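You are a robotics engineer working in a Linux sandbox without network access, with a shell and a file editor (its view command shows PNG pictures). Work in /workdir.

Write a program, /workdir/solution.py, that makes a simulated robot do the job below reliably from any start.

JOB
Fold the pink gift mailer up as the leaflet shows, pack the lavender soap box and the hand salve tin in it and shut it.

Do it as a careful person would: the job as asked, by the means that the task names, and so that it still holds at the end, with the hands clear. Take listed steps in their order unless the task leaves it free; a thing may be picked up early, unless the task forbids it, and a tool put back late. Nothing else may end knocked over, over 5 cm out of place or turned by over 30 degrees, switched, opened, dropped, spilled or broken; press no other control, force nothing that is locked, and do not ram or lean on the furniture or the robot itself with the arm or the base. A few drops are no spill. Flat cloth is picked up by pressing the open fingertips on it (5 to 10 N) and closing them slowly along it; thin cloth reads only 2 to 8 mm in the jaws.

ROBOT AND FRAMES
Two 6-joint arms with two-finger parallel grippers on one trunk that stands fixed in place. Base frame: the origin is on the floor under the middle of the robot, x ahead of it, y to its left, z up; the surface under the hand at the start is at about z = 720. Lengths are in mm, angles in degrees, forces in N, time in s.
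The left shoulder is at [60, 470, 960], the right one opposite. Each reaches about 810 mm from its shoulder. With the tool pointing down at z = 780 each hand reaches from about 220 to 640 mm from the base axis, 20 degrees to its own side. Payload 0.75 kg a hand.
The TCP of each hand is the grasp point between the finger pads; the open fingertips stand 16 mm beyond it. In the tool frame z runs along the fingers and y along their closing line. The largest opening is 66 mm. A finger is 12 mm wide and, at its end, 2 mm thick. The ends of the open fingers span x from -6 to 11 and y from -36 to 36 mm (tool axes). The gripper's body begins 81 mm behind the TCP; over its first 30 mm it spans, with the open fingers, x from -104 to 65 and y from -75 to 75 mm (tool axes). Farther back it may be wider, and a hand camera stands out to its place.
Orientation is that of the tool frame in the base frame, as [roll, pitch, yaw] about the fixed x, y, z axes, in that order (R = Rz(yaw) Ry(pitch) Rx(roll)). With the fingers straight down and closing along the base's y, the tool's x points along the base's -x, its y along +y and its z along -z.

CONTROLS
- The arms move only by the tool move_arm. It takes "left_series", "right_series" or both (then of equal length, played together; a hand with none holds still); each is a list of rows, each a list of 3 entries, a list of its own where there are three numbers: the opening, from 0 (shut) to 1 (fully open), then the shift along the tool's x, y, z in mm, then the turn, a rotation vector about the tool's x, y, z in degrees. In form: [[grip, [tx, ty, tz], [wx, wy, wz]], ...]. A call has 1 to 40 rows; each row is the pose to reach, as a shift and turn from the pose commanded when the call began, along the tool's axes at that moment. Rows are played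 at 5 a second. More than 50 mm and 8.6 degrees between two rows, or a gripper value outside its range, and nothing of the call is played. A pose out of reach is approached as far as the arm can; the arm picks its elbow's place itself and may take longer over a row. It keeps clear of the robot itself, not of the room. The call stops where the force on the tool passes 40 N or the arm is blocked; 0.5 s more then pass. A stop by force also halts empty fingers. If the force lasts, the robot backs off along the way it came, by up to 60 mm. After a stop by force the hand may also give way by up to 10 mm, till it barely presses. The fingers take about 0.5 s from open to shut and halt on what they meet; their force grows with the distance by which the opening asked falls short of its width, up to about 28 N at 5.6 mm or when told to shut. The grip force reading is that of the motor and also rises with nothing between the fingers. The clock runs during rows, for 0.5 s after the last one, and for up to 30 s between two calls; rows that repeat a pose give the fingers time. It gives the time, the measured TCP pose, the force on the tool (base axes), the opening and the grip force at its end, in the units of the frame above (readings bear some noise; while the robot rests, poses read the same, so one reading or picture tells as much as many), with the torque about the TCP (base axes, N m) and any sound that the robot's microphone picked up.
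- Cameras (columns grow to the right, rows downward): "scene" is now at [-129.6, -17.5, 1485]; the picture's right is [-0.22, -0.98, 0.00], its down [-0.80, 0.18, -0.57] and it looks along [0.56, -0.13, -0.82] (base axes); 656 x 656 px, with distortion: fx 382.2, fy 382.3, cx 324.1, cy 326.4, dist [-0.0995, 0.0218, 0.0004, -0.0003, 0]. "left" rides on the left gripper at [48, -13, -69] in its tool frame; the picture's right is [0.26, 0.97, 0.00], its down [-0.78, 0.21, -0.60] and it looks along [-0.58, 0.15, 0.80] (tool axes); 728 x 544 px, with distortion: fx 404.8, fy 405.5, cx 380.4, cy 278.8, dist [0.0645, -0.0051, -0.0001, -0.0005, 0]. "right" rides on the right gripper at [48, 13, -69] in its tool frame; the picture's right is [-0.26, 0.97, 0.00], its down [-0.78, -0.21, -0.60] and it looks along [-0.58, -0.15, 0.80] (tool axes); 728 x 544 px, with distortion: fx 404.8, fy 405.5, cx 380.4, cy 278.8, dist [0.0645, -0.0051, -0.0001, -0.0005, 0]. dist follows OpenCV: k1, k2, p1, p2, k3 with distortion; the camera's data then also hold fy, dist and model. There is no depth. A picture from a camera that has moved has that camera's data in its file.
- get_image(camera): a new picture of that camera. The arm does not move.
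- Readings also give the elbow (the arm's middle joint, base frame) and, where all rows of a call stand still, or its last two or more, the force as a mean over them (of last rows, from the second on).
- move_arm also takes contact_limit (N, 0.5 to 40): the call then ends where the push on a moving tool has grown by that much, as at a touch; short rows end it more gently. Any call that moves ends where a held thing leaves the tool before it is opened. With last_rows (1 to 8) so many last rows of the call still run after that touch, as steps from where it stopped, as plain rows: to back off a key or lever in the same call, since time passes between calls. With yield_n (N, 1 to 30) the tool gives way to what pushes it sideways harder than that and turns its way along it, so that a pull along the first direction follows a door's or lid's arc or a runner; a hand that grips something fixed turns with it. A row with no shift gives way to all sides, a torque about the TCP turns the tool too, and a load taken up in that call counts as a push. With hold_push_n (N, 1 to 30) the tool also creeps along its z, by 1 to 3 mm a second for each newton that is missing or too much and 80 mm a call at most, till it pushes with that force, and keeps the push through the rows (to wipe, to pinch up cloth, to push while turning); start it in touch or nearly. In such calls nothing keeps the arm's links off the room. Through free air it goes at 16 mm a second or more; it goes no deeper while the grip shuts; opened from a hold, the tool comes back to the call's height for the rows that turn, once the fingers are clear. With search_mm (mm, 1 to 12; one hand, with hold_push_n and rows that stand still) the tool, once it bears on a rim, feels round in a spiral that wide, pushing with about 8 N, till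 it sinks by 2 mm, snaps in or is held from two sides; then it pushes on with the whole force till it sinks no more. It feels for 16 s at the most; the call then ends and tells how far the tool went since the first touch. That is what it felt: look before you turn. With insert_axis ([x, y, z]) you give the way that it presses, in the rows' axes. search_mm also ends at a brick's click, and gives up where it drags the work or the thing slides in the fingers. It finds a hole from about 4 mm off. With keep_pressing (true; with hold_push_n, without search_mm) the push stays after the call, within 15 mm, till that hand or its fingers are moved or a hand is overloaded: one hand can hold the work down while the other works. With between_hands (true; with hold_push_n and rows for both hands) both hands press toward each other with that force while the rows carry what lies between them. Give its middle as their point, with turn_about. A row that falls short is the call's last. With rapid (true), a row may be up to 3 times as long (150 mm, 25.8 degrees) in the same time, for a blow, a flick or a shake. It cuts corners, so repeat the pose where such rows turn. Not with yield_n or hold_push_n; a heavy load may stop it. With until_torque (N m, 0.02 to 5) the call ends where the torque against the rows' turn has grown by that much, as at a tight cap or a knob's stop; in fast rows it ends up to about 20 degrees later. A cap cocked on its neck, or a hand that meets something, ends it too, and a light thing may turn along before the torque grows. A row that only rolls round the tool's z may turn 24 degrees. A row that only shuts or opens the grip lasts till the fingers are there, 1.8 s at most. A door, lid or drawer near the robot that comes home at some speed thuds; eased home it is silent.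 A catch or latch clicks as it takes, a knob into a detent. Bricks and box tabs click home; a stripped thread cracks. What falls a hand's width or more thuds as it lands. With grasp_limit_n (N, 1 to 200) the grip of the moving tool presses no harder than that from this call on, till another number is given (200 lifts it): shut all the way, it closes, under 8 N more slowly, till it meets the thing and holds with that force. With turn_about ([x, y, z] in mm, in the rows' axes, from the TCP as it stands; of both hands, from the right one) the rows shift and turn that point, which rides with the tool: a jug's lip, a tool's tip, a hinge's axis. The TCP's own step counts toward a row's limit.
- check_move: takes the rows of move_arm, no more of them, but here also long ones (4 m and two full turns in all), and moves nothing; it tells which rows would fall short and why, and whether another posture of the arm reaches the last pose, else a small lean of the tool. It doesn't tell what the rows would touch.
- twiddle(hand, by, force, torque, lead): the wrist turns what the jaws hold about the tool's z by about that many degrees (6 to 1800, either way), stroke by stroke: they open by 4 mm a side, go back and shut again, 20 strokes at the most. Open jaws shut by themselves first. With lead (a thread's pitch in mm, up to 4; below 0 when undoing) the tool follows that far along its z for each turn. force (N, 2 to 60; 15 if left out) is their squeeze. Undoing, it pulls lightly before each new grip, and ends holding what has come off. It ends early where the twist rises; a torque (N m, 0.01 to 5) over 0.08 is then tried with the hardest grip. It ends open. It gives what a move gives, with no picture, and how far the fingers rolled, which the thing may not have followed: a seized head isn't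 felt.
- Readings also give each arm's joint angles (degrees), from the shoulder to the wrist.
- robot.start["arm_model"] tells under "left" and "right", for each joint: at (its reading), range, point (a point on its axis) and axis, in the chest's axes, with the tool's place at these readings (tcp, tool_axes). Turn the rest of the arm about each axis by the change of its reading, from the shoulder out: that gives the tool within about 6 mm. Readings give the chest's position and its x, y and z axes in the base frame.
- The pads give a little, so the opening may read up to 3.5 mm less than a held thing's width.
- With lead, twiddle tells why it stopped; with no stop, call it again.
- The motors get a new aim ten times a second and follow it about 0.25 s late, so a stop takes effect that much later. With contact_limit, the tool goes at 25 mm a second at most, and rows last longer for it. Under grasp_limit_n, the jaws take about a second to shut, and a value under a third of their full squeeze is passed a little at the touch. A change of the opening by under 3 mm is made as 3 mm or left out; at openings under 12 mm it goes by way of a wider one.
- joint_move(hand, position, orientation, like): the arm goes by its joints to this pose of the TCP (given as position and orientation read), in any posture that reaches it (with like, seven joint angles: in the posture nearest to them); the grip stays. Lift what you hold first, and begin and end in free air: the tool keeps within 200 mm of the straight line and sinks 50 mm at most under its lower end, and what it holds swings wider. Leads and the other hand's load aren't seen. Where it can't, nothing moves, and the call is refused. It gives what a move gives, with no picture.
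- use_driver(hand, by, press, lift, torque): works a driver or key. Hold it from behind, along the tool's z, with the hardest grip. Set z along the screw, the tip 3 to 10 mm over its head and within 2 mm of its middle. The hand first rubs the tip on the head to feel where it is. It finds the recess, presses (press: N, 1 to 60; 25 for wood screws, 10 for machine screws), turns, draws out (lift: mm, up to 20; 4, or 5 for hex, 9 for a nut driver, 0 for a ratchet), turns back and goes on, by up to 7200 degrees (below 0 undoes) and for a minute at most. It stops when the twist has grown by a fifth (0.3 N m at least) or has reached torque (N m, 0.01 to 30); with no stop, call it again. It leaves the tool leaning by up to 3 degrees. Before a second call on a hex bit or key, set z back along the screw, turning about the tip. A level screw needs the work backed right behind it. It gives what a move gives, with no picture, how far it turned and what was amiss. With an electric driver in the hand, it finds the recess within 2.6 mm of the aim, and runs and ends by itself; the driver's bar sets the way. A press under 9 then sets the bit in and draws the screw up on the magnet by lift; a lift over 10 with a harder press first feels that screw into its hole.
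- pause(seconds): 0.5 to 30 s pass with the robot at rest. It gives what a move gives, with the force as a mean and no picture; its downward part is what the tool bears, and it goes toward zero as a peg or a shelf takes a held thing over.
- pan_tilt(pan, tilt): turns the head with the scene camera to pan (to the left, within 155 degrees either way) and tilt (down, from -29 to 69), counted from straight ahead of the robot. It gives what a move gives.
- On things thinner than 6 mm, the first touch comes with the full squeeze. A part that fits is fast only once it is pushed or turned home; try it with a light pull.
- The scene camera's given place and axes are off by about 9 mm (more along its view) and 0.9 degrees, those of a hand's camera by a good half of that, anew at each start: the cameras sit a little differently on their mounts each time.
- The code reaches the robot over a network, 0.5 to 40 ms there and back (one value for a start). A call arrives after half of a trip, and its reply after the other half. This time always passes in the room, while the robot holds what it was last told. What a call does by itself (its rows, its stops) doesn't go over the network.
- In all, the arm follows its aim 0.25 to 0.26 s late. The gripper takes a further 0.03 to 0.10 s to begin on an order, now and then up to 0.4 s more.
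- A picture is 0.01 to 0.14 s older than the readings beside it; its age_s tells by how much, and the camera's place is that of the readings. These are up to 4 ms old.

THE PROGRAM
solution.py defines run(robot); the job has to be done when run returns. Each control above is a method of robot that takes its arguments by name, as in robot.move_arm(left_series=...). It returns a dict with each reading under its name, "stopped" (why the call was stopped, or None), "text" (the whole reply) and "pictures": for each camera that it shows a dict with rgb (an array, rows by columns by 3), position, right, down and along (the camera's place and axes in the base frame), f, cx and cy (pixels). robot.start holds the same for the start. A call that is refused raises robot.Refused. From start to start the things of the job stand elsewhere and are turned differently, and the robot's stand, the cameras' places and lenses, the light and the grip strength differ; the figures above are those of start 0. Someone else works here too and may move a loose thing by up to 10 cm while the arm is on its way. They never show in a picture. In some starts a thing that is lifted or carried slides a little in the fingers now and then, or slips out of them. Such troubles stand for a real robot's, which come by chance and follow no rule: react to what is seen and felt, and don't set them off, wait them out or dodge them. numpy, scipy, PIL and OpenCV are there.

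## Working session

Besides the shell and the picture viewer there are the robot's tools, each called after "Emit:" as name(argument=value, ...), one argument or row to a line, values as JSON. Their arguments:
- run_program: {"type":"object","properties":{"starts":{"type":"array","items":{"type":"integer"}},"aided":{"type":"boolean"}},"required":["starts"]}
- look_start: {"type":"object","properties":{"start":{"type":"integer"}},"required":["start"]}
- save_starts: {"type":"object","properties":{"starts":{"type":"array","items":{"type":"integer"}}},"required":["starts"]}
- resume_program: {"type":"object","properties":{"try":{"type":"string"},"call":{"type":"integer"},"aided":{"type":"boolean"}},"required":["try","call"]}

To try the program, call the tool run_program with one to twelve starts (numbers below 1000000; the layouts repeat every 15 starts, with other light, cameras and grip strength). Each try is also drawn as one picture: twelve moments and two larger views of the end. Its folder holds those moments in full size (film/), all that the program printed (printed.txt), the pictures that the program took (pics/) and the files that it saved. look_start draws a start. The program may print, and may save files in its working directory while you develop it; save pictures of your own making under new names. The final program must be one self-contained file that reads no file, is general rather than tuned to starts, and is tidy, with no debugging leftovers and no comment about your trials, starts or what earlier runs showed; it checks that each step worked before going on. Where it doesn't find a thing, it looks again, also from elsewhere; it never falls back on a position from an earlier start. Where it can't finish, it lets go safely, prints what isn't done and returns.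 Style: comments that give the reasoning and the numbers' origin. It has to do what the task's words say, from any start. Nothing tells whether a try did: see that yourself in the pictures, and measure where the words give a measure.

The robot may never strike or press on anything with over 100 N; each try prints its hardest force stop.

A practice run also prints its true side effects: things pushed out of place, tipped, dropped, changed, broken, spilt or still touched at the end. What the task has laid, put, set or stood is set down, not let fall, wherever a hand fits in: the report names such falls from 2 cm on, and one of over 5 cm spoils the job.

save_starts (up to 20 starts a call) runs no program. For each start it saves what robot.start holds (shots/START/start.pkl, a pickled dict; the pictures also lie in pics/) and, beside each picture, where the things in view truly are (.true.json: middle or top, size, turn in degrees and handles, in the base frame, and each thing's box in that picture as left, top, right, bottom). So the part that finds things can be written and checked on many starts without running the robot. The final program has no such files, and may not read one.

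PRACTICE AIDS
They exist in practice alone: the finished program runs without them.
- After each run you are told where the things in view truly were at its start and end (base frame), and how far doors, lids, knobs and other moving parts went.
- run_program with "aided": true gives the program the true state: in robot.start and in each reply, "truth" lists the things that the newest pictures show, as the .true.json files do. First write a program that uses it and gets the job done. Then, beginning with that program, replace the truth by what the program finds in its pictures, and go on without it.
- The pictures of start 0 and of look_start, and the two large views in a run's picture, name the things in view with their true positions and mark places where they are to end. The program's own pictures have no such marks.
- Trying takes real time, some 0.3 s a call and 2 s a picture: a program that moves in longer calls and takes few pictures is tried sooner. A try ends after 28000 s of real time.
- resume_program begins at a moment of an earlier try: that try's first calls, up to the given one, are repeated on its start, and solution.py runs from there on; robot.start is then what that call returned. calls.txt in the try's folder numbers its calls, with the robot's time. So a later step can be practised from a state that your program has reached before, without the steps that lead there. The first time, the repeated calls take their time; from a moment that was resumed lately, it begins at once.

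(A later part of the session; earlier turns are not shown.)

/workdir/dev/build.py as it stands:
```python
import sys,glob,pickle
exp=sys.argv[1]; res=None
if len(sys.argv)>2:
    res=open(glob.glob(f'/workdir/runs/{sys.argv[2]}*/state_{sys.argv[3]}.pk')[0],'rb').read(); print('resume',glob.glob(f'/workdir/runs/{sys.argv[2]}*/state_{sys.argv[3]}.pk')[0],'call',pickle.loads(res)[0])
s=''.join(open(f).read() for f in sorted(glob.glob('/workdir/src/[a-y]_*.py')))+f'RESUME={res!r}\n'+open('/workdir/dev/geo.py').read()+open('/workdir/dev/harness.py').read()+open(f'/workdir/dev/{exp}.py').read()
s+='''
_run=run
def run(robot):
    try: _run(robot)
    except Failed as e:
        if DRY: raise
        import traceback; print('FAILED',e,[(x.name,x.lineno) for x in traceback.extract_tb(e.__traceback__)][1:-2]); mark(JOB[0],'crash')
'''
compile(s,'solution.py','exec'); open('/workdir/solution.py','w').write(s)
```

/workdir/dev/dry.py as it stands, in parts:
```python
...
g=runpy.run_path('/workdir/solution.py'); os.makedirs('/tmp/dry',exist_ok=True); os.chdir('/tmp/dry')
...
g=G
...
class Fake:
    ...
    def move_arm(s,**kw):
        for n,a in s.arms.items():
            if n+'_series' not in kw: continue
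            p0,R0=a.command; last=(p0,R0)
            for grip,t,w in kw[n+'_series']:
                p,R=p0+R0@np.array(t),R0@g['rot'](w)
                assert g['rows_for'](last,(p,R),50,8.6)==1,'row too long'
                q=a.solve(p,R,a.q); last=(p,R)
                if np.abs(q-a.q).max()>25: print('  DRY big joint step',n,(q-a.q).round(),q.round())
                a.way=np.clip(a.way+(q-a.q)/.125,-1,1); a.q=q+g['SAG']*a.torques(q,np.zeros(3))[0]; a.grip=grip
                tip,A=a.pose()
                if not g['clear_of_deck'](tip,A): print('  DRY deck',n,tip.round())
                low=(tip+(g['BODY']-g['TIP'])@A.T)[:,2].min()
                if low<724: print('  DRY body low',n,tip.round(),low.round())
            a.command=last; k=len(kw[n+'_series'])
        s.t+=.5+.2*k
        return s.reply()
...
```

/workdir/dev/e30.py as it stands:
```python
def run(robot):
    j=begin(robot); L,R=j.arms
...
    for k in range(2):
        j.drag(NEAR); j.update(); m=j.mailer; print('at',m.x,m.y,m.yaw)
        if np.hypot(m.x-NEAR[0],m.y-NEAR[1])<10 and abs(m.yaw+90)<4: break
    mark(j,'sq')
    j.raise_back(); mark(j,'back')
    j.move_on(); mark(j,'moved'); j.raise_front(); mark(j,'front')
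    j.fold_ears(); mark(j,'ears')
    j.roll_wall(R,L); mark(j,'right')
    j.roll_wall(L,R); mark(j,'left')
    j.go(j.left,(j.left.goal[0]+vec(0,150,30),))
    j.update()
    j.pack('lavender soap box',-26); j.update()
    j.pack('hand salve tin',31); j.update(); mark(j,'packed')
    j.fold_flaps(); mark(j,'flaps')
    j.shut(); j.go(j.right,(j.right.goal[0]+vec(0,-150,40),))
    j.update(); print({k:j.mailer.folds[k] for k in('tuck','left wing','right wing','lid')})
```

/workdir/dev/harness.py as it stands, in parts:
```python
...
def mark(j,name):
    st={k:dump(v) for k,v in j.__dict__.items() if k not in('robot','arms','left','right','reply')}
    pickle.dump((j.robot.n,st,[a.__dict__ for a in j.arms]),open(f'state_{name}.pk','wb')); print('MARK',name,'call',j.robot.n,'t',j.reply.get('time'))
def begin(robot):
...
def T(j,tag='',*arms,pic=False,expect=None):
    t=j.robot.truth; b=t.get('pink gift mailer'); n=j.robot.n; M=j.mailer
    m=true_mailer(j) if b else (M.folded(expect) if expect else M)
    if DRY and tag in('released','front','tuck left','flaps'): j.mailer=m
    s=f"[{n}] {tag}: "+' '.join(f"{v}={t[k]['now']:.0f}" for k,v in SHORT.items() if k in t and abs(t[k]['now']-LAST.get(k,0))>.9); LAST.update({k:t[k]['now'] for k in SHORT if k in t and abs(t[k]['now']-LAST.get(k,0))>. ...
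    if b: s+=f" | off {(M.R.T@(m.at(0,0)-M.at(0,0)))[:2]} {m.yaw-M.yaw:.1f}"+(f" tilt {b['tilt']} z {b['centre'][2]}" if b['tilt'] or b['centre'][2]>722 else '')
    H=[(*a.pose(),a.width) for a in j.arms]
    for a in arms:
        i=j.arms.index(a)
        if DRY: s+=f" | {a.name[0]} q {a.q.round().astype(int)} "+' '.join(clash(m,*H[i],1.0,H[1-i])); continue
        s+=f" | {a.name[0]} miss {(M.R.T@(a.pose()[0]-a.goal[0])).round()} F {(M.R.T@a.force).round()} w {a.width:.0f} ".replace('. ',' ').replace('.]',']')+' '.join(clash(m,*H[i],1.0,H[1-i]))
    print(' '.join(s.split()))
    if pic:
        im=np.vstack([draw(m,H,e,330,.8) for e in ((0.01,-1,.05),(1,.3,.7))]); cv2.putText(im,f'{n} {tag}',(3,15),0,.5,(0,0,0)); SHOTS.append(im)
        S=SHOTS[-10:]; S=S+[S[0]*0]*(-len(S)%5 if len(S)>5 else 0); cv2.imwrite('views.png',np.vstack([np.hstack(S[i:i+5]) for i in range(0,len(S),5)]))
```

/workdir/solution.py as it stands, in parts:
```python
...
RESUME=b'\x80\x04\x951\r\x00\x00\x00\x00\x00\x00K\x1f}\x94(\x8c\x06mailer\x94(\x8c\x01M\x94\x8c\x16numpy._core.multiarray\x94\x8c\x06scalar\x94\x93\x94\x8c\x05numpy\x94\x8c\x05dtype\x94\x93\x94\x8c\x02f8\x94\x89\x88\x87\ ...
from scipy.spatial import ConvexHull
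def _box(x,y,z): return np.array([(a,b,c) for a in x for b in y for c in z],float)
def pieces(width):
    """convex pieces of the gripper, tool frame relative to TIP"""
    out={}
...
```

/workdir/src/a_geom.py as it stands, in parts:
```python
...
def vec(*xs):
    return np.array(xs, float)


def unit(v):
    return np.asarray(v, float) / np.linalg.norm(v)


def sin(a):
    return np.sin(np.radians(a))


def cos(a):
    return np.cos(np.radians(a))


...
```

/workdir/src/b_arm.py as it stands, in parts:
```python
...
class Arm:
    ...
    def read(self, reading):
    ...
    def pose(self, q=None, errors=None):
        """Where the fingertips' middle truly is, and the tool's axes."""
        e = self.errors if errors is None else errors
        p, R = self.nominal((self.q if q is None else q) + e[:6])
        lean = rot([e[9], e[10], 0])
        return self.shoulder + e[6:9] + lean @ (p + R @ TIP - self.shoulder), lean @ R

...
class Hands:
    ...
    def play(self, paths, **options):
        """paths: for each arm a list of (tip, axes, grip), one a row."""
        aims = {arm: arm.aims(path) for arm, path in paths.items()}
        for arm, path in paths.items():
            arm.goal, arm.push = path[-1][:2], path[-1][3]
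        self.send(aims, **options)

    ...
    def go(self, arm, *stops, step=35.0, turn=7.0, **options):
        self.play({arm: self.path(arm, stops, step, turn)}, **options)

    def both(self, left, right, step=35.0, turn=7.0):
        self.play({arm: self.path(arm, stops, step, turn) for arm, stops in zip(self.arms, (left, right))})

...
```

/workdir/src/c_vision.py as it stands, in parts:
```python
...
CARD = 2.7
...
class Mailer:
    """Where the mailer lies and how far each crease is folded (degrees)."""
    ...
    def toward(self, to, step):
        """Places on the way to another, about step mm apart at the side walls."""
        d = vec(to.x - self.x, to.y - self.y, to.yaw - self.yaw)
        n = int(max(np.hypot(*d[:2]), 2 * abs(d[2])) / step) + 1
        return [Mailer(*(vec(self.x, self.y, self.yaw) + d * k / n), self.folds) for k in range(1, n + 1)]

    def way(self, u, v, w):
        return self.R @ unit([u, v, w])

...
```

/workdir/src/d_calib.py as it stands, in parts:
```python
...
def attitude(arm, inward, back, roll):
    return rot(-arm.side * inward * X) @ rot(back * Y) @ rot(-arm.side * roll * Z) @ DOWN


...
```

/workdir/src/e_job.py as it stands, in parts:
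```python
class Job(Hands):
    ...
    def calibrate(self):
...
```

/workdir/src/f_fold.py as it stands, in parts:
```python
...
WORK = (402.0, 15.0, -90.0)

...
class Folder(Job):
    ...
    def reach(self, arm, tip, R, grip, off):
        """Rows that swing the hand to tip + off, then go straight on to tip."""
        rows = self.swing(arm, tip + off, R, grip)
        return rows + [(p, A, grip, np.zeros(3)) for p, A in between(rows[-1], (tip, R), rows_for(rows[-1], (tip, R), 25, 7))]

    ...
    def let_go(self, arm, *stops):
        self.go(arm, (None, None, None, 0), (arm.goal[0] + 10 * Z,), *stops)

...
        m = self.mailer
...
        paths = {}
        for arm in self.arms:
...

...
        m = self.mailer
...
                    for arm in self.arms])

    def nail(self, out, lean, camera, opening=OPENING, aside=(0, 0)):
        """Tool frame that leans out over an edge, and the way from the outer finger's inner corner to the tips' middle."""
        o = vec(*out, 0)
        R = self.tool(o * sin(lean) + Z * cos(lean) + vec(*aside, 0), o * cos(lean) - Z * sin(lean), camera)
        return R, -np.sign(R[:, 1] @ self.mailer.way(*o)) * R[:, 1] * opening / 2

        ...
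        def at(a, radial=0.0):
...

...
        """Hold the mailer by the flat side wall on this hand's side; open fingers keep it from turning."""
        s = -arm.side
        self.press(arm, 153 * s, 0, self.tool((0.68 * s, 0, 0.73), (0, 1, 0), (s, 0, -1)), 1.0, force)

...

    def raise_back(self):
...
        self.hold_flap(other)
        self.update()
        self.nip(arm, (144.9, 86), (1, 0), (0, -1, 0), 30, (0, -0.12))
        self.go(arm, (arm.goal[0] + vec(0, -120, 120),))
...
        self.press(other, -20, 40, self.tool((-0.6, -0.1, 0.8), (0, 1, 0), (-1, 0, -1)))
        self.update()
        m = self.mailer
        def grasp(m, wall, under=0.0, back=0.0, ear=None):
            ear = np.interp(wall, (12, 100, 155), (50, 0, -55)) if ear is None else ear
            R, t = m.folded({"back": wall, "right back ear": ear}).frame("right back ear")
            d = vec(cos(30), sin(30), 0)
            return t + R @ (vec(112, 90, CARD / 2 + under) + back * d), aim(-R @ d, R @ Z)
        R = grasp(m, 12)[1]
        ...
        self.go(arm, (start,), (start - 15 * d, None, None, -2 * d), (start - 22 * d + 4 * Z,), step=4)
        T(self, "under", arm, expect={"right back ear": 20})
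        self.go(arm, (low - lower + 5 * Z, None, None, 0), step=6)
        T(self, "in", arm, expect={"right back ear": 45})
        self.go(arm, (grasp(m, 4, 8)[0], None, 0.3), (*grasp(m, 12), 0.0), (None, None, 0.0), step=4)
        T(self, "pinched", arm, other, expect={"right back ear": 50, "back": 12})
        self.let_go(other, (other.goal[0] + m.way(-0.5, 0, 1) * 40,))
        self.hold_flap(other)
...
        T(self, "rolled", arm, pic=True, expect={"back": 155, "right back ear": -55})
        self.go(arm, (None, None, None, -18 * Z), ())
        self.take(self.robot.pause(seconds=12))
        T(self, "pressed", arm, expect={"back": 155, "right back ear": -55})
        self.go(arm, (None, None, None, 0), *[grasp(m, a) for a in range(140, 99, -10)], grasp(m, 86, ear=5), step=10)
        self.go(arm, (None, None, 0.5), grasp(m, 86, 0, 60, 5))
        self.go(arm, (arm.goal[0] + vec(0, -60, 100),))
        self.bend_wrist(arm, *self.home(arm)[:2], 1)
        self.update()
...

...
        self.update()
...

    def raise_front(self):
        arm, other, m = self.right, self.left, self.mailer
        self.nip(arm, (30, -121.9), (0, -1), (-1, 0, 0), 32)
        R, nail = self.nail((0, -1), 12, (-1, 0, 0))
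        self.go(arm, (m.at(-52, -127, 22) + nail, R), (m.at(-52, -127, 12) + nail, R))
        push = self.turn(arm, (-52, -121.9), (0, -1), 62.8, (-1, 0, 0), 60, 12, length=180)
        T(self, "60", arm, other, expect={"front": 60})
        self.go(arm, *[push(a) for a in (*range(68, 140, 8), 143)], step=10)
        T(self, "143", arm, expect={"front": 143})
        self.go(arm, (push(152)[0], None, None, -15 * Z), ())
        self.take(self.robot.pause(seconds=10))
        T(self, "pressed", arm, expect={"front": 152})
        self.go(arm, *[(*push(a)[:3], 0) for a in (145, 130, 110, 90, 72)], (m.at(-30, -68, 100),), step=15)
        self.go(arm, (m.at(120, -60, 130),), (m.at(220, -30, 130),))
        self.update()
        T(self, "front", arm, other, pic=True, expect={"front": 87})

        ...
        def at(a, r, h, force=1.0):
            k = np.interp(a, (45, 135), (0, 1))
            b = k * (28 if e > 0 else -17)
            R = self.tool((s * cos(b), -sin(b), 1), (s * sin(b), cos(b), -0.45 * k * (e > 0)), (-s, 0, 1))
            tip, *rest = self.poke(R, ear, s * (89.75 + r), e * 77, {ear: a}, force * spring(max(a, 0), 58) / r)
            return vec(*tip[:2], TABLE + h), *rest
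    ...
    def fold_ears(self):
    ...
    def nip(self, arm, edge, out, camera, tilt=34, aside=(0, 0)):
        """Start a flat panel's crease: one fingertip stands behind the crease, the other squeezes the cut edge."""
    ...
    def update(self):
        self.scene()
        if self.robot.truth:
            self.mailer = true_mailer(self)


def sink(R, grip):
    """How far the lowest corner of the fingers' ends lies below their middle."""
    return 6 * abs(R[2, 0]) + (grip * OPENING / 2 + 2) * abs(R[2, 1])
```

```bash
cd /workdir && python3 - <<'EOF'
s=open('src/f_fold.py').read()
a=s.index('    def drag(self'); b=s.index('    def nail(self')
s=s[:a]+'''    def slide(self, to):
        """Slide the mailer under the pressing fingertips of both hands; they slip by about a tenth of the way."""
        m = self.mailer
        to = Mailer(*(vec(to[0], to[1], to[2]) * 1.1 - vec(m.x, m.y, m.yaw) * 0.1), m.folds)
        places = [m] + m.toward(to, 4)
        paths = {}
        for arm in self.arms:
            spot = m.R.T @ (arm.pose()[0] - m.at(0, 0))
            paths[arm] = [(b.at(*spot), arm.goal[1], arm.grip, -10 * Z + 3.5 * unit(b.at(*spot) - a.at(*spot)))
                          for a, b in zip(places, places[1:])]
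        self.play(paths)
        self.both(*[[(arm.pose()[0], None, None, -10 * Z)] for arm in self.arms])
        self.mailer = Mailer(*(vec(to.x, to.y, to.yaw) + vec(m.x, m.y, m.yaw) * 0.1) / 1.1, m.folds)

    def drag(self, to):
        m = self.mailer
        spots = {arm: m.at(-130 * arm.side, 0, CARD) for arm in self.arms}
        tools = {arm: attitude(arm, 25, np.interp(spots[arm][0], (220, 330), (30, 5)), 0) for arm in self.arms}
        tips = {arm: spots[arm] + sink(tools[arm], 0) * Z for arm in self.arms}
        self.play({arm: self.reach(arm, tips[arm] + 6 * Z, tools[arm], 0.0, vec(0, 50 * arm.side, 80)) for arm in self.arms})
        self.both(*[[(tips[arm],), (None, None, None, -10 * Z)] for arm in self.arms], step=3)
        self.slide(to)
        self.both(*[[(None, None, None, 0), (arm.goal[0] + 10 * Z,), (arm.goal[0] + vec(0, 110 * arm.side, 70),)]
                    for arm in self.arms])

'''+s[b:]
a=s.index('        self.go(arm, *[grasp(m, a) for a in range(20, 101, 10)], step=8)'); b=s.index('        T(self, "rolled", arm, pic=True')
s=s[:a]+'''        self.go(arm, *[grasp(m, a) for a in (*range(20, 151, 10), 155)], step=8)
'''+s[b:]
s=s.replace('''        m, arm, other = self.mailer, self.right, self.left
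        self.nip(arm, (144.9, 86), (1, 0), (0, -1, 0), 30, (0, -0.12))
        self.go(arm, (arm.goal[0] + vec(0, -120, 120),))
''','''        arm, other = self.right, self.left
        self.hold_flap(other)
        self.update()
        self.nip(arm, (144.9, 86), (1, 0), (0, -1, 0), 30, (0, -0.12))
        self.go(arm, (arm.goal[0] + vec(0, -120, 120),))
        self.let_go(other, (other.goal[0] + 30 * Z,))
''')
s=s.replace('''    def raise_front(self):
        arm, other, m = self.right, self.left, self.mailer
''','''    def move_on(self):
        self.hold_flap(self.right, 10)
        self.slide(WORK)
        self.go(self.left, (None, None, None, -18 * Z))
        self.let_go(self.right, (self.right.goal[0] + self.mailer.way(1, 0, 1) * 90,))
        self.update()
        print("at", self.mailer.x, self.mailer.y, self.mailer.yaw)

    def raise_front(self):
        arm, other, m = self.right, self.left, self.mailer
''')
s=s.replace("def hold_flap(self, arm):","def hold_flap(self, arm, force=18):").replace("(s, 0, -1)), 1.0, 20)","(s, 0, -1)), 1.0, force)")
s=s.replace("WORK = (402.0, 15.0, -90.0)","NEAR = (335.0, 20.0, -90.0)\nWORK = (402.0, 15.0, -90.0)")
open('src/f_fold.py','w').write(s)
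s=open('dev/e30.py').read()
s=s.replace("j.drag(295,25,-90)","j.drag(NEAR)").replace("np.hypot(m.x-295,m.y-25)<14 and abs(m.yaw+90)<6","np.hypot(m.x-NEAR[0],m.y-NEAR[1])<10 and abs(m.yaw+90)<4").replace("j.raise_front();","j.move_on(); mark(j,'moved'); j.raise_front();")
s=s.replace("    j.calibrate(); j.update(); mark(j,'cal')\n","    if not RESUME: j.calibrate(); j.update(); mark(j,'cal')\n")
open('dev/e30.py','w').write(s)
EOF
python3 dev/build.py e30 062 cal && python3 dev/dry.py | cut -c1-200 | head -40
```

```text
resume /workdir/runs/062_start2/state_cal.pk call 31
at 335.0 20.0 -90.0
MARK sq call 37 t 10.9
   press left h 0.0 slant 0.0 -> 0.0 F [0. 0. 0.]
[45] nipped: | r q [47 48 79 -2 47 50] f+/right back ear:-1 f-/right back ear:-0
FAILED the right hand cannot reach [421. -86. 740.] [('run', 1253), ('run', 1238), ('raise_back', 733), ('nip', 856), ('go', 290)]
near [ 53.9  66.1  41.9 -17.5  89.3  55.7] solve [ 55.5  72.1  31.3 -22.5  97.7  54.8]
```

```bash
cd /workdir && cat > dev/e32.py <<'EOF'
def run(robot):
    import os
    j=begin(robot); L,R=j.arms
    j.mailer=Mailer(*eval(os.environ['AT']))
    j.raise_back(); j.move_on(); j.raise_front(); j.fold_ears()
EOF
python3 dev/build.py e32 062 cal; for at in "325,22,-100" "335,30,-96" "335,30,-104" "315,14,-104" "330,30,-95"; do echo == $at; AT=$at python3 dev/dry.py | cut -c1-170 | grep -v "press \|MARK" | head -$([ $at = "325,22,-100" ] && echo 12 || echo 100) | grep -i "fail\|near\|dry\|tilted\|under\|rolled\|pinched" | head -8; done; python3 - <<'EOF'
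import json,numpy as np
for k in range(15):
    out=[]
    for c in('scene','right'):
        d=json.load(open(f'/workdir/shots/{k}/pics/000_{c}.true.json')); d=d if isinstance(d,list) else d['things']
        out+=[x for x in d if 'tray' in x['name']]
    if out:
        t=out[0]; a=np.radians(t['yaw']); R=np.array([[np.cos(a),-np.sin(a)],[np.sin(a),np.cos(a)]]); P=np.array([(i*t['size'][0]/2,j*t['size'][1]/2) for i in(1,-1) for j in(1,-1)])@R.T+t['centre'][:2]
        print(k,P[P[:,1].argsort()[-2:]].round().tolist(),end='; ')
EOF
```

```text
resume /workdir/runs/062_start2/state_cal.pk call 31
== 325,22,-100
[40] tilted: | r q [ 55 66 43 -15 95 65]
[50] under: | r q [ 29 46 93 -120 -52 163] f-/right back ear:1
[52] pinched: | r q [ 31 45 92 -120 -51 165] f+/right back ear:-1 f-/right back ear:-1 | l q [ 45 43 99 70 27 -115] f+/floor:-0 f-/floor:-0
[57] rolled: | r q [ 50 30 116 -105 -7 6] f+/right back ear:-1 f-/right back ear:-1
[78] tilted: | r q [ 50 68 40 27 93 137]
== 335,30,-96
FAILED the right hand cannot reach [409. -85. 740.] [('run', 1239), ('run', 1235), ('raise_back', 733), ('nip', 856), ('go', 290)]
near [ 54.2  66.7  40.6 -15.4  92.   61.2] solve [ 55.7  73.7  28.1 -20.3 101.4  59.9]
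== 335,30,-104
FAILED the right hand cannot reach [393. -94. 740.] [('run', 1239), ('run', 1235), ('raise_back', 733), ('nip', 856), ('go', 290)]
near [ 54.   63.9  46.5 -12.6  91.2  69.1] solve [ 55.3  69.6  36.3 -16.9  99.8  68.4]
== 315,14,-104
[40] tilted: | r q [ 55 61 53 -13 92 71]
[50] under: | r q [ 29 42 103 -114 -47 158] f-/right back ear:1
[52] pinched: | r q [ 31 41 101 -114 -46 161] f+/right back ear:-1 f-/right back ear:-1 | l q [ 46 44 97 67 30 -114] f+/floor:-0 f-/floor:-0
  DRY deck right [328. -95. 751.]
[57] rolled: | r q [ 53 28 121 -73 -3 -20] f+/right back ear:-1 f-/right back ear:-1
  DRY deck right [328. -95. 751.]
  DRY deck right [328. -95. 751.]
  DRY deck right [328. -95. 751.]
== 330,30,-95
FAILED the right hand cannot reach [406. -84. 740.] [('run', 1239), ('run', 1235), ('raise_back', 733), ('nip', 856), ('go', 290)]
near [ 54.7  66.1  41.9 -15.6  91.2  60.9] solve [ 56.1  72.6  30.3 -20.5 100.1  59.8]
2 [[472.0, -307.0], [263.0, -281.0]]; 6 [[266.0, -312.0], [459.0, -230.0]]; 9 [[255.0, -288.0], [465.0, -281.0]]; 10 [[493.0, -333.0], [284.0, -311.0]]; 11 [[244.0, -314.0], [454.0, -307.0]]; 12 [[479.0, -300.0], [269.0, -300.0]]; 14 [[464.0, -320.0], [254.0, -320.0]]; 
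```

```bash
cd /workdir && python3 - <<'EOF'
s=open('src/f_fold.py').read()
s=s.replace("NEAR = (335.0, 20.0, -90.0)","NEAR = (298.0, 18.0, -90.0)")
s=s.replace('''    def raise_back(self):
        arm, other = self.right, self.left
        self.hold_flap(other)
        self.update()
        self.nip(arm, (144.9, 86), (1, 0), (0, -1, 0), 30, (0, -0.12))
        self.go(arm, (arm.goal[0] + vec(0, -120, 120),))
        self.let_go(other, (other.goal[0] + 30 * Z,))
''','''    def start_ear(self):
        self.hold_flap(self.left)
        self.update()
        self.nip(self.right, (144.9, 86), (1, 0), (0, -1, 0), 30, (0, -0.12))
        self.go(self.right, (self.right.goal[0] + vec(0, -40, 50),))

    def raise_back(self):
        arm, other = self.right, self.left
        self.let_go(other, (other.goal[0] + 30 * Z,))
''')
s=s.replace("self.nip(arm, (30, -121.9)","self.nip(arm, (55, -121.9)")
s=s.replace("self.mailer.way(1, 0, 1) * 90,))\n        self.update()\n        print","self.mailer.way(1, 0, 1) * 120,))\n        self.update()\n        print")
open('src/f_fold.py','w').write(s)
s=open('dev/e30.py').read()
s=s.replace("j.move_on(); mark(j,'moved'); j.raise_front();","j.raise_front();").replace("j.raise_back();","j.start_ear(); j.move_on(); mark(j,'moved'); j.raise_back();")
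open('dev/e30.py','w').write(s)
EOF
cat > dev/e32.py <<'EOF'
def run(robot):
    import os
    j=begin(robot); L,R=j.arms
    j.mailer=Mailer(*eval(os.environ['AT']))
    j.raise_back(); j.raise_front(); j.fold_ears()
EOF
python3 dev/build.py e32 062 cal; for at in "402,15,-90" "412,23,-86" "392,7,-94" "412,7,-94" "392,23,-86"; do echo == $at; AT=$at python3 dev/dry.py | cut -c1-170 | grep -v "press \|MARK" | grep -i "fail\|near\|dry\|tilted\|under\|rolled\|pinched" | head -8; done
```

```text
resume /workdir/runs/062_start2/state_cal.pk call 31
== 402,15,-90
FAILED the right hand cannot reach [ 501. -128.  789.] [('run', 1241), ('run', 1237), ('raise_back', 752)]
== 412,23,-86
FAILED the right hand cannot reach [ 521. -113.  789.] [('run', 1241), ('run', 1237), ('raise_back', 752)]
== 392,7,-94
[39] under: | r q [ 24 58 65 -132 -68 170] f-/right back ear:1
FAILED the right hand cannot reach [473. -97. 743.] [('run', 1241), ('run', 1237), ('raise_back', 757), ('go', 290)]
near [  26.4   59.1   62.8 -131.4  -67.4  173.3] solve [  27.2   58.9   62.9 -134.5  -67.2  174.3]
== 412,7,-94
FAILED the right hand cannot reach [ 501. -142.  789.] [('run', 1241), ('run', 1237), ('raise_back', 752)]
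== 392,23,-86
FAILED the right hand cannot reach [ 501. -113.  789.] [('run', 1241), ('run', 1237), ('raise_back', 752)]
```

```bash
cd /workdir && cat > dev/e32.py <<'EOF'
def run(robot):
    import os
    j=begin(robot); L,R=j.arms
    j.mailer=Mailer(*eval(os.environ['AT']))
    getattr(j,os.environ['DO'])()
EOF
python3 dev/build.py e32 062 cal; for at in "350,15,-90" "358,23,-86" "342,7,-94" "358,7,-94" "342,23,-86" "365,15,-95"; do echo == $at; DO=raise_back AT=$at python3 dev/dry.py | cut -c1-120 | grep -i "fail\|near\|dry\|tilted\|under\|rolled\|pinched" | head -8; done;  for at in "402,15,-90" "410,23,-86" "410,23,-94" ; do echo == $at; DO=raise_front AT=$at python3 dev/dry.py | cut -c1-120 | grep -i "fail\|near\|dry\|tilted" | head -8; done; for at in "298,18,-90" "306,26,-86" "290,10,-94" ; do echo == $at; DO=start_ear AT=$at python3 dev/dry.py | cut -c1-120 | grep -i "fail\|near\|dry\|tilted" | head -8; done
```

```text
resume /workdir/runs/062_start2/state_cal.pk call 31
== 350,15,-90
[39] under: | r q [ 27 56 71 -131 -66 168] f-/right back ear:1
[41] pinched: | r q [ 29 55 70 -131 -66 170] f+/right back ear:-1 f-/right back ear:-1 | l q [ 45 43 98 74 22 -110] f+/f
[46] rolled: | r q [ 42 34 108 -119 -18 6] f+/right back ear:-1 f-/right back ear:-1
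dry ok, time 37
== 358,23,-86
[39] under: | r q [ 28 62 58 -134 -73 171] f-/right back ear:1
FAILED the right hand cannot reach [453. -69. 743.] [('run', 1241), ('run', 1237), ('raise_back', 757), ('go', 290)]
near [  30.1   62.5   55.5 -133.6  -72.7  173.4] solve [  31.    62.4   55.6 -136.6  -72.6  174.4]
== 342,7,-94
[39] under: | r q [ 26 51 82 -128 -60 165] f-/right back ear:1
[41] pinched: | r q [ 29 50 81 -127 -60 167] f+/right back ear:-1 f-/right back ear:-1 | l q [ 46 44 96 70 24 -109] f+/f
[46] rolled: | r q [ 44 32 113 -111 -14 2] f+/right back ear:-1 f-/right back ear:-1
dry ok, time 37
== 358,7,-94
[39] under: | r q [ 26 53 77 -129 -62 166] f-/right back ear:1
[41] pinched: | r q [ 28 52 76 -129 -62 169] f+/right back ear:-1 f-/right back ear:-1 | l q [ 44 46 93 66 25 -106] f+/f
[46] rolled: | r q [ 42 33 110 -116 -15 6] f+/right back ear:-1 f-/right back ear:-1
dry ok, time 37
== 342,23,-86
[39] under: | r q [ 29 59 64 -133 -70 169] f-/right back ear:1
[41] pinched: | r q [ 31 58 64 -132 -69 171] f+/right back ear:-1 f-/right back ear:-1 | l q [ 46 41 104 84 18 -117] f+/
[46] rolled: | r q [ 43 36 105 -122 -21 6] f+/right back ear:-1 f-/right back ear:-1
dry ok, time 37
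== 365,15,-95
[39] under: | r q [ 26 54 75 -129 -62 168] f-/right back ear:1
[41] pinched: | r q [ 28 53 75 -128 -62 170] f+/right back ear:-1 f-/right back ear:-1 | l q [ 43 46 92 65 27 -107] f+/f
[46] rolled: | r q [ 43 34 108 -120 -15 11] f+/right back ear:-1 f-/right back ear:-1
dry ok, time 37
== 402,15,-90
[36] tilted: | r q [ 48 62 52 26 88 133]
dry ok, time 32
== 410,23,-86
[36] tilted: | r q [ 48 67 42 25 94 131]
dry ok, time 32
== 410,23,-94
[36] tilted: | r q [ 48 64 48 28 89 137]
FAILED the right hand cannot reach [323.  81. 728.] [('run', 1241), ('run', 1237), ('raise_front', 786), ('turn', 713), 
near [ 67.9  68.2  35.8  -9.   72.3 165.2] solve [ 68.4  69.3  34.3 -12.   73.1 165.6]
== 298,18,-90
[40] tilted: | r q [ 58 63 48 -18 90 60]
dry ok, time 21
== 306,26,-86
[40] tilted: | r q [ 58 68 38 -20 94 54]
dry ok, time 22
== 290,10,-94
[40] tilted: | r q [ 58 60 56 -17 88 65]
dry ok, time 23
```

```bash
cd /workdir && python3 - <<'EOF'
s=open('dev/dry.py').read()
s=s.replace('''                if low<724:''','''                B=tip+(g['BODY']-g['TIP'])@A.T; B=B[(B[:,1]<-262)&(B[:,0]>265)&(B[:,0]<475)]
                if len(B) and B[:,2].min()<752 and (worst is None or B[:,2].min()<worst[2]): worst=B[B[:,2].argmin()].round()
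                mg=np.minimum(q-g['RANGE'][:,0],g['RANGE'][:,1]-q)
                if mg.min()<6 and (tight is None or mg.min()<tight[0]): tight=mg.min().round(1),q.round()
                if low<724:''')
s=s.replace("p0,R0=a.command; last=(p0,R0)","p0,R0=a.command; last=(p0,R0); worst=tight=None")
s=s.replace("            a.command=last;","""            where=lambda:[f'{x.name}:{x.lineno}' for x in __import__('traceback').extract_stack() if 'solution' in x.filename and x.name not in('send','play','go','call','both','run')]
            if worst is not None: print('  DRY tray',n,worst,where())
            if tight is not None: print('  DRY tight',n,*tight,where())
            a.command=last;""")
open('dev/dry.py','w').write(s)
s=open('src/f_fold.py').read()
s=s.replace("WORK = (402.0, 15.0, -90.0)","MIDDLE = (350.0, 10.0, -96.0)\nWORK = (402.0, 15.0, -90.0)")
s=s.replace("def move_on(self):","def move_on(self, to):").replace("self.slide(WORK)","self.slide(to)")
s=s.replace("m.at(-52, -127","m.at(-42, -127").replace("(-52, -121.9)","(-42, -121.9)")
open('src/f_fold.py','w').write(s)
s=open('dev/e30.py').read()
s=s.replace("j.move_on();","j.move_on(MIDDLE);").replace("j.raise_front();","j.move_on(WORK); j.raise_front();")
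open('dev/e30.py','w').write(s)
s=open('dev/harness.py').read()
s=s.replace("if DRY and tag in('released','front','tuck left','flaps'): j.mailer=m","if DRY and tag in('released','front','tuck left','flaps'): j.mailer=m\n    if DRY and not hasattr(j,'toff'): j.toff=np.zeros(3)")
open('dev/harness.py','w').write(s)
EOF
python3 dev/build.py e30 062 cal; python3 dev/dry.py | cut -c1-150 | grep -i "fail\|near\|dry"
```

```text
resume /workdir/runs/062_start2/state_cal.pk call 31
  DRY tray right [ 466. -268.  741.] ['fold_ears:837', 'fold_ear:820']
  DRY tray right [ 406. -270.  741.] ['fold_ears:837', 'fold_ear:822']
  DRY tray right [ 415. -263.  739.] ['fold_ears:837', 'fold_ear:827']
  DRY tray right [ 274. -268.  741.] ['fold_ears:838', 'fold_ear:820']
  DRY tray right [ 372. -266.  744.] ['fold_ears:838', 'fold_ear:822']
  DRY tray right [ 369. -262.  741.] ['fold_ears:838', 'fold_ear:827']
  DRY big joint step right [  7.  -1.   5.  27.  -2. -16.] [ 45.  19. 138. 145.  24.  20.]
  DRY tray right [ 427. -337.  739.] ['roll_wall:961', 'raise_side:906']
  DRY tray right [ 357. -335.  733.] ['roll_wall:961', 'raise_side:907']
dry ok, time 490
```

```bash
cd /workdir && ls && ls src dev && wc -l src/*.py dev/*.py && ls runs | tail -5
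```

```text
dev
pics
runs
shots
solution.py
src
start0
dev:
avg.pkl
base.py
build.py
bundle.py
calfit.py
dry.py
e1.py
e10.py
e11.py
e12.py
e13.py
e14.py
e15.py
e16.py
e17.py
e18.py
e19.py
e2.py
e20.py
e21.py
e22.py
e23.py
e24.py
e25.py
e26.py
e27.py
e28.py
e3.py
e30.py
e31.py
e32.py
e4.py
e5.py
e6.py
e7.py
e8.py
e9.py
errmodel.py
g_pack_old.txt
geo.py
harness.py
kin.py
lib.py
mont.py
rollbase.py
t1.py
vis0.py

src:
a_geom.py
b_arm.py
c_vision.py
d_calib.py
e_job.py
f_fold.py
g_pack.py
    52 src/a_geom.py
   254 src/b_arm.py
   228 src/c_vision.py
    57 src/d_calib.py
    39 src/e_job.py
   343 src/f_fold.py
   137 src/g_pack.py
    53 dev/base.py
    14 dev/build.py
   111 dev/bundle.py
    22 dev/calfit.py
    60 dev/dry.py
    25 dev/e1.py
     2 dev/e10.py
    23 dev/e11.py
    30 dev/e12.py
    15 dev/e13.py
    11 dev/e14.py
     5 dev/e15.py
    42 dev/e16.py
    52 dev/e17.py
    33 dev/e18.py
     7 dev/e19.py
    12 dev/e2.py
    44 dev/e20.py
    33 dev/e21.py
    15 dev/e22.py
     3 dev/e23.py
     3 dev/e24.py
     7 dev/e25.py
     8 dev/e26.py
     7 dev/e27.py
     7 dev/e28.py
    19 dev/e3.py
    19 dev/e30.py
    18 dev/e31.py
     5 dev/e32.py
    20 dev/e4.py
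     2 dev/e5.py
    20 dev/e6.py
    13 dev/e7.py
    25 dev/e8.py
     3 dev/e9.py
    31 dev/errmodel.py
    51 dev/geo.py
    72 dev/harness.py
    28 dev/kin.py
    38 dev/lib.py
    15 dev/mont.py
    14 dev/rollbase.py
     8 dev/t1.py
    15 dev/vis0.py
  2170 total
059_start5
060_start5
061_start5
062_start2
063_start2
```

```bash
cd /workdir && cat src/a_geom.py src/b_arm.py
```

```text
import re

import cv2
import numpy as np
from scipy.ndimage import map_coordinates
from scipy.optimize import least_squares
from scipy.spatial.transform import Rotation

# ---------------------------------------------------------------- geometry

X, Y, Z = np.eye(3)


def vec(*xs):
    return np.array(xs, float)


def unit(v):
    return np.asarray(v, float) / np.linalg.norm(v)


def sin(a):
    return np.sin(np.radians(a))


def cos(a):
    return np.cos(np.radians(a))


def rot(v):
    """Rotation matrix of a rotation vector in degrees."""
    return cv2.Rodrigues(np.radians(np.asarray(v, float)))[0]


def rotvec(R):
    return Rotation.from_matrix(R).as_rotvec(degrees=True)


def aim(z, y):
    """Tool frame with the fingers along z, closing as nearly along y as can be."""
    z = unit(z)
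    y = unit(y - z * np.dot(y, z))
    return np.column_stack([np.cross(y, z), y, z])


DOWN = aim(-Z, Y)


class Failed(Exception):
    """A step of the job could not be done."""


# ---------------------------------------------------------------- the arms

# Link lengths and joint ranges are those of robot.start["arm_model"].
UPPER = vec(60, 0, 300)
FOREARM = 300.0
HAND = 199.8
RANGE = np.array([[-175, 175], [-104, 70], [2, 178], [-175, 175], [-105, 126], [-175, 175]], float)
FLANGE = np.array([[0, 0, 1], [0, 1, 0], [-1, 0, 0]], float)
# Friction leaves each joint this far (degrees) behind its aim, whichever way it last moved: so much
# when it bears nothing, and so much more for each N m.
BAND = vec(0.27, 0.1, 0.09, 0.22, 0.13, 0.42)
BAND_LOADED = vec(0, 0.097, 0.155, 0.15, 0.18, 0)
# Degrees by which each joint sags for each N m of the arm's own weight.
SAG = vec(0, 0.165, 0.155, 0.6, 0.6, 0)
# Degrees by which each joint gives for each N m that a push on the fingers puts on it.
GIVE = vec(1.2, 0.24, 0.26, 1.5, 1.3, 1.5)
OPENING = 66.0
# Middle of the fingers' ends in the tool frame.
TIP = vec(2.5, 0, 16)


class Arm:
    """Kinematics of one arm, with the errors of its readings that calibration finds."""

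    def __init__(self, name, reading):
        self.name = name
        self.side = 1.0 if name == "left" else -1.0
        self.shoulder = vec(60, 470 * self.side, 960)
        # Errors: joint zeros (6), shift (3) and lean (2) of the stand, shift and turn of the camera (6).
        self.errors = np.zeros(17)
        self.grip = 1.0
        self.way = np.zeros(6)
        self.push = np.zeros(3)
        self.bearing = np.zeros(3)
        self.read(reading)
        self.command = self.nominal(self.q)
        self.goal = self.pose()
        picture = reading["pictures"][name]
        p, R = self.command
        self.mount = R.T @ (picture["position"] - p), R.T @ axes_of(picture)

    def read(self, reading):
        # The pose is given more finely than the joint angles, so they are worked back from it.
        near = np.array(reading[self.name + "_joint angles"], float)[[0, 1, 3, 4, 5, 6]]
        R = Rotation.from_euler("xyz", reading[self.name + "_orientation"], degrees=True).as_matrix()
        q = self.solve(np.array(reading[self.name + "_position"], float), R, near)
        self.q = near if q is None else q
        self.width = reading[self.name + "_gripper_width"]
        self.force = np.array(reading[self.name + "_wrist_force"], float)

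    def nominal(self, q):
        s = self.side
        upper = rot(-s * q[0] * Z) @ rot(q[1] * Y)
        fore = upper @ rot((q[2] - 90) * Y)
        hand = fore @ rot(-s * q[3] * X) @ rot(q[4] * Y) @ rot(-s * q[5] * X)
        return self.shoulder + upper @ UPPER + fore[:, 0] * FOREARM + hand[:, 0] * HAND, hand @ FLANGE

    def solve(self, p, R, near):
        """Joint angles for a pose as read (elbow up), or None where it is out of reach.

        near: joint angles to keep close to, or the sign that the wrist's bend shall have."""
        s = self.side
        d = p - HAND * R[:, 2] - self.shoulder
        far, upper = np.linalg.norm(d), np.linalg.norm(UPPER)
        if far >= upper + FOREARM:
            return None
        crook = np.degrees(np.arctan2(UPPER[0], UPPER[2]))
        at_shoulder = np.degrees(np.arccos((upper**2 + far**2 - FOREARM**2) / (2 * upper * far)))
        at_elbow = np.degrees(np.arccos((upper**2 + FOREARM**2 - far**2) / (2 * upper * FOREARM)))
        q0 = -s * np.degrees(np.arctan2(d[1], d[0]))
        q1 = 90 - np.degrees(np.arcsin(d[2] / far)) - at_shoulder - crook
        q2 = 180 + crook - at_elbow
        M = (rot(-s * q0 * Z) @ rot((q1 + q2 - 90) * Y)).T @ R @ FLANGE.T
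        a, b, c = np.degrees([np.arctan2(M[1, 0], -M[2, 0]), np.arccos(np.clip(M[0, 0], -1, 1)),
                              np.arctan2(M[0, 1], M[0, 2])])
        both = [vec(q0, q1, q2, -s * a, b, -s * c),
                vec(q0, q1, q2, -s * a % 360 - 180, -b, -s * c % 360 - 180)]
        if np.isscalar(near):
            return both[int(near < 0)]
        return min(both, key=lambda q: np.abs(q - near).sum())

    def pose(self, q=None, errors=None):
        """Where the fingertips' middle truly is, and the tool's axes."""
        e = self.errors if errors is None else errors
        p, R = self.nominal((self.q if q is None else q) + e[:6])
        lean = rot([e[9], e[10], 0])
        return self.shoulder + e[6:9] + lean @ (p + R @ TIP - self.shoulder), lean @ R

    def joints(self, tip, R, near):
        """The joint readings at which the fingertips truly are at this pose, or None."""
        e = self.errors
        back = rot([e[9], e[10], 0]).T
        q = self.solve(self.shoulder + back @ (tip - R @ TIP - self.shoulder - e[6:9]), back @ R, near)
        if q is None:
            return None
        q = q - e[:6]
        # An elbow under 20 degrees is all but stretched, and the friction offset could put it out of reach.
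        inside = (q > RANGE[:, 0] + 1.5).all() and (q < RANGE[:, 1] - 1.5).all() and q[2] > 20
        return q if inside else None

    def camera(self, q=None, errors=None):
        e = self.errors if errors is None else errors
        tip, R = self.pose(q, e)
        return tip + R @ (self.mount[0] + e[11:14] - TIP), R @ rot(e[14:17]) @ self.mount[1]

    def torques(self, q, push):
        """Torques on the joints (N m): from the arm's weight, and from a force that pushes the fingertips."""
        s = self.side
        upper = rot(-s * q[0] * Z) @ rot(q[1] * Y)
        fore = upper @ rot((q[2] - 90) * Y)
        p, R = self.nominal(q)
        elbow, wrist = self.shoulder + upper @ UPPER, p - HAND * R[:, 2]
        pivots = np.array([self.shoulder, self.shoulder, elbow, wrist, wrist, wrist])
        axes = np.array([-s * Z, upper[:, 1], upper[:, 1], -s * fore[:, 0], (fore @ rot(-s * q[3] * X))[:, 1],
                         -s * R[:, 2]])

        def of(force, at, joints):
            return 1e-3 * (np.cross(at - pivots, force) * axes).sum(1) * (np.arange(6) < joints)

        # Masses of the maker's links: upper arm, forearm, wrist and gripper.
        weight = (of(-7.75 * Z, 0.3 * self.shoulder + 0.7 * elbow, 2) + of(-7.16 * Z, 0.37 * elbow + 0.63 * wrist, 3)
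                  + of(-1.13 * Z, wrist + 45 * R[:, 2], 5) + of(-5.89 * Z, p + R @ vec(-12, 0, -100), 6))
        return weight, of(push, p + R @ (TIP + self.bearing), 6)

    def lead(self, q, force):
        """How far the aim must lie from q for the arm to come to rest at q, pressing with this force."""
        weight, push = self.torques(q, -force)
        return self.way * (BAND + BAND_LOADED * np.abs(weight + push)) - SAG * weight - GIVE * push

    def row(self, q, grip):
        p0, R0 = self.command
        p, R = self.nominal(q)
        return [float(np.clip(grip, 0, 1)), (R0.T @ (p - p0)).tolist(), rotvec(R0.T @ R).tolist()]

    def aims(self, path):
        """Joint aims for a path of true poses, each led by the friction band."""
        near = self.joints(*self.goal, self.q)
        near = self.q if near is None else near
        out = []
        for tip, R, grip, force in path:
            q = self.joints(tip, R, near)
            if q is None:
                raise Failed(f"the {self.name} hand cannot reach {np.round(tip)}")
            # The lead changes sides over 0.25 degrees of travel, so that a joint that stands is left alone.
            self.way = np.clip(self.way + (q - near) / 0.125, -1, 1)
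            out.append((q + self.lead(q, force), grip))
            near = q
        return out


def between(a, b, n):
    """n poses on the straight way from pose a to pose b, b being the last."""
    turn = rotvec(a[1].T @ b[1])
    return [(a[0] + (b[0] - a[0]) * k / n, a[1] @ rot(turn * k / n)) for k in range(1, n + 1)]


def rows_for(a, b, step, turn):
    return max(1, int(np.ceil(max(np.linalg.norm(b[0] - a[0]) / step,
                                  np.linalg.norm(rotvec(a[1].T @ b[1])) / turn))))


class Hands:
    """Moves both arms along paths of true fingertip poses."""

    def __init__(self, robot):
        self.robot = robot
        self.left, self.right = self.arms = Arm("left", robot.start), Arm("right", robot.start)
        self.reply = robot.start

    def take(self, reply):
        self.reply = reply
        for arm in self.arms:
            arm.read(reply)

    def set_joints(self, arm, q):
        """Joint move: it can bend the wrist the other way, and it fixes the commanded pose, which is never told."""
        p, R = arm.nominal(q)
        self.take(self.robot.joint_move(hand=arm.name, position=p.tolist(), like=np.insert(q, 2, 0).tolist(),
                                        orientation=Rotation.from_matrix(R).as_euler("xyz", degrees=True).tolist()))
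        arm.aimed, arm.command = q, (p, R)

    def send(self, aims, **options):
        """Plays joint aims (with the grip) for one or both arms; steps too long for a row are split."""
        last = {arm: arm.aimed for arm in aims}
        rows = {arm: [] for arm in aims}
        for k in range(max(len(a) for a in aims.values())):
            now = {arm: a[min(k, len(a) - 1)] for arm, a in aims.items()}
            n = max(rows_for(arm.nominal(last[arm]), arm.nominal(q), 47, 8.2) for arm, (q, _) in now.items())
            for arm, (q, grip) in now.items():
                rows[arm] += [(last[arm] + (q - last[arm]) * i / n, grip) for i in range(1, n + 1)]
                last[arm] = q
        done = 0
        while done < len(rows[arm]):
            series = {arm.name + "_series": [arm.row(*r) for r in a[done:done + 40]] for arm, a in rows.items()}
            self.take(self.robot.move_arm(**series, **options))
            why = self.reply["stopped"]
            row = re.search(r"row (\d+)", why or "")
            done = min(done + (int(row[1]) if row else 40), len(rows[arm]))
            short = [arm for arm in aims if f"{arm.name} hand out of reach" in self.reply["text"]]
            # Card that slides out from between the fingers counts as a lost hold, but is no reason to stop.
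            failed = short or why and "left the tool" not in why
            for arm, a in rows.items():
                arm.aimed, arm.grip = a[done - 1]
                arm.command = arm.nominal(arm.aimed)
            # A stop leaves the commanded pose unknown by a centimetre or so, so it is set anew.
            for arm in aims if why or short else ():
                if failed:
                    self.set_joints(arm, arm.q + arm.lead(arm.q, np.zeros(3)))
                    arm.goal, arm.push = arm.pose(), np.zeros(3)
                else:
                    self.set_joints(arm, arm.aimed)
            if failed:
                raise Failed("a move was stopped: " + (why or "out of reach"))

    def play(self, paths, **options):
        """paths: for each arm a list of (tip, axes, grip), one a row."""
        aims = {arm: arm.aims(path) for arm, path in paths.items()}
        for arm, path in paths.items():
            arm.goal, arm.push = path[-1][:2], path[-1][3]
        self.send(aims, **options)

    def path(self, arm, stops, step=35.0, turn=7.0):
        """Rows through stops (tip, axes, grip, force to press with); None keeps what went before."""
        out, pose, grip, push = [], arm.goal, arm.grip, arm.push
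        for stop in stops:
            tip, R, g, f = (tuple(stop) + (None,) * 4)[:4]
            to = (pose[0] if tip is None else np.asarray(tip, float), pose[1] if R is None else R)
            f = push if f is None else f * np.ones(3)
            n = max(rows_for(pose, to, step, turn), int(np.linalg.norm(f - push) / 5))
            if g is not None and abs(g - grip) > 0.05:
                n = max(n, 3)
            grip = grip if g is None else g
            out += [(p, A, grip, push + (f - push) * (k + 1) / n) for k, (p, A) in enumerate(between(pose, to, n))]
            pose, push = to, f
        return out

    def go(self, arm, *stops, step=35.0, turn=7.0, **options):
        self.play({arm: self.path(arm, stops, step, turn)}, **options)

    def both(self, left, right, step=35.0, turn=7.0):
        self.play({arm: self.path(arm, stops, step, turn) for arm, stops in zip(self.arms, (left, right))})

    def swing(self, arm, tip, R, grip=None):
        """Rows to a pose by way of the joints, which never leaves their ranges."""
        start = arm.joints(*arm.goal, arm.q)
        start = arm.q if start is None else start
        end = arm.joints(tip, R, np.sign(start[4]))
        if end is None:
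            raise Failed(f"the {arm.name} hand cannot reach {np.round(tip)}")
        n = int(np.abs(end - start).max() / 7) + 1
        return [(*arm.pose(start + (end - start) * k / n), arm.grip if grip is None else grip, np.zeros(3))
                for k in range(1, n + 1)]
```

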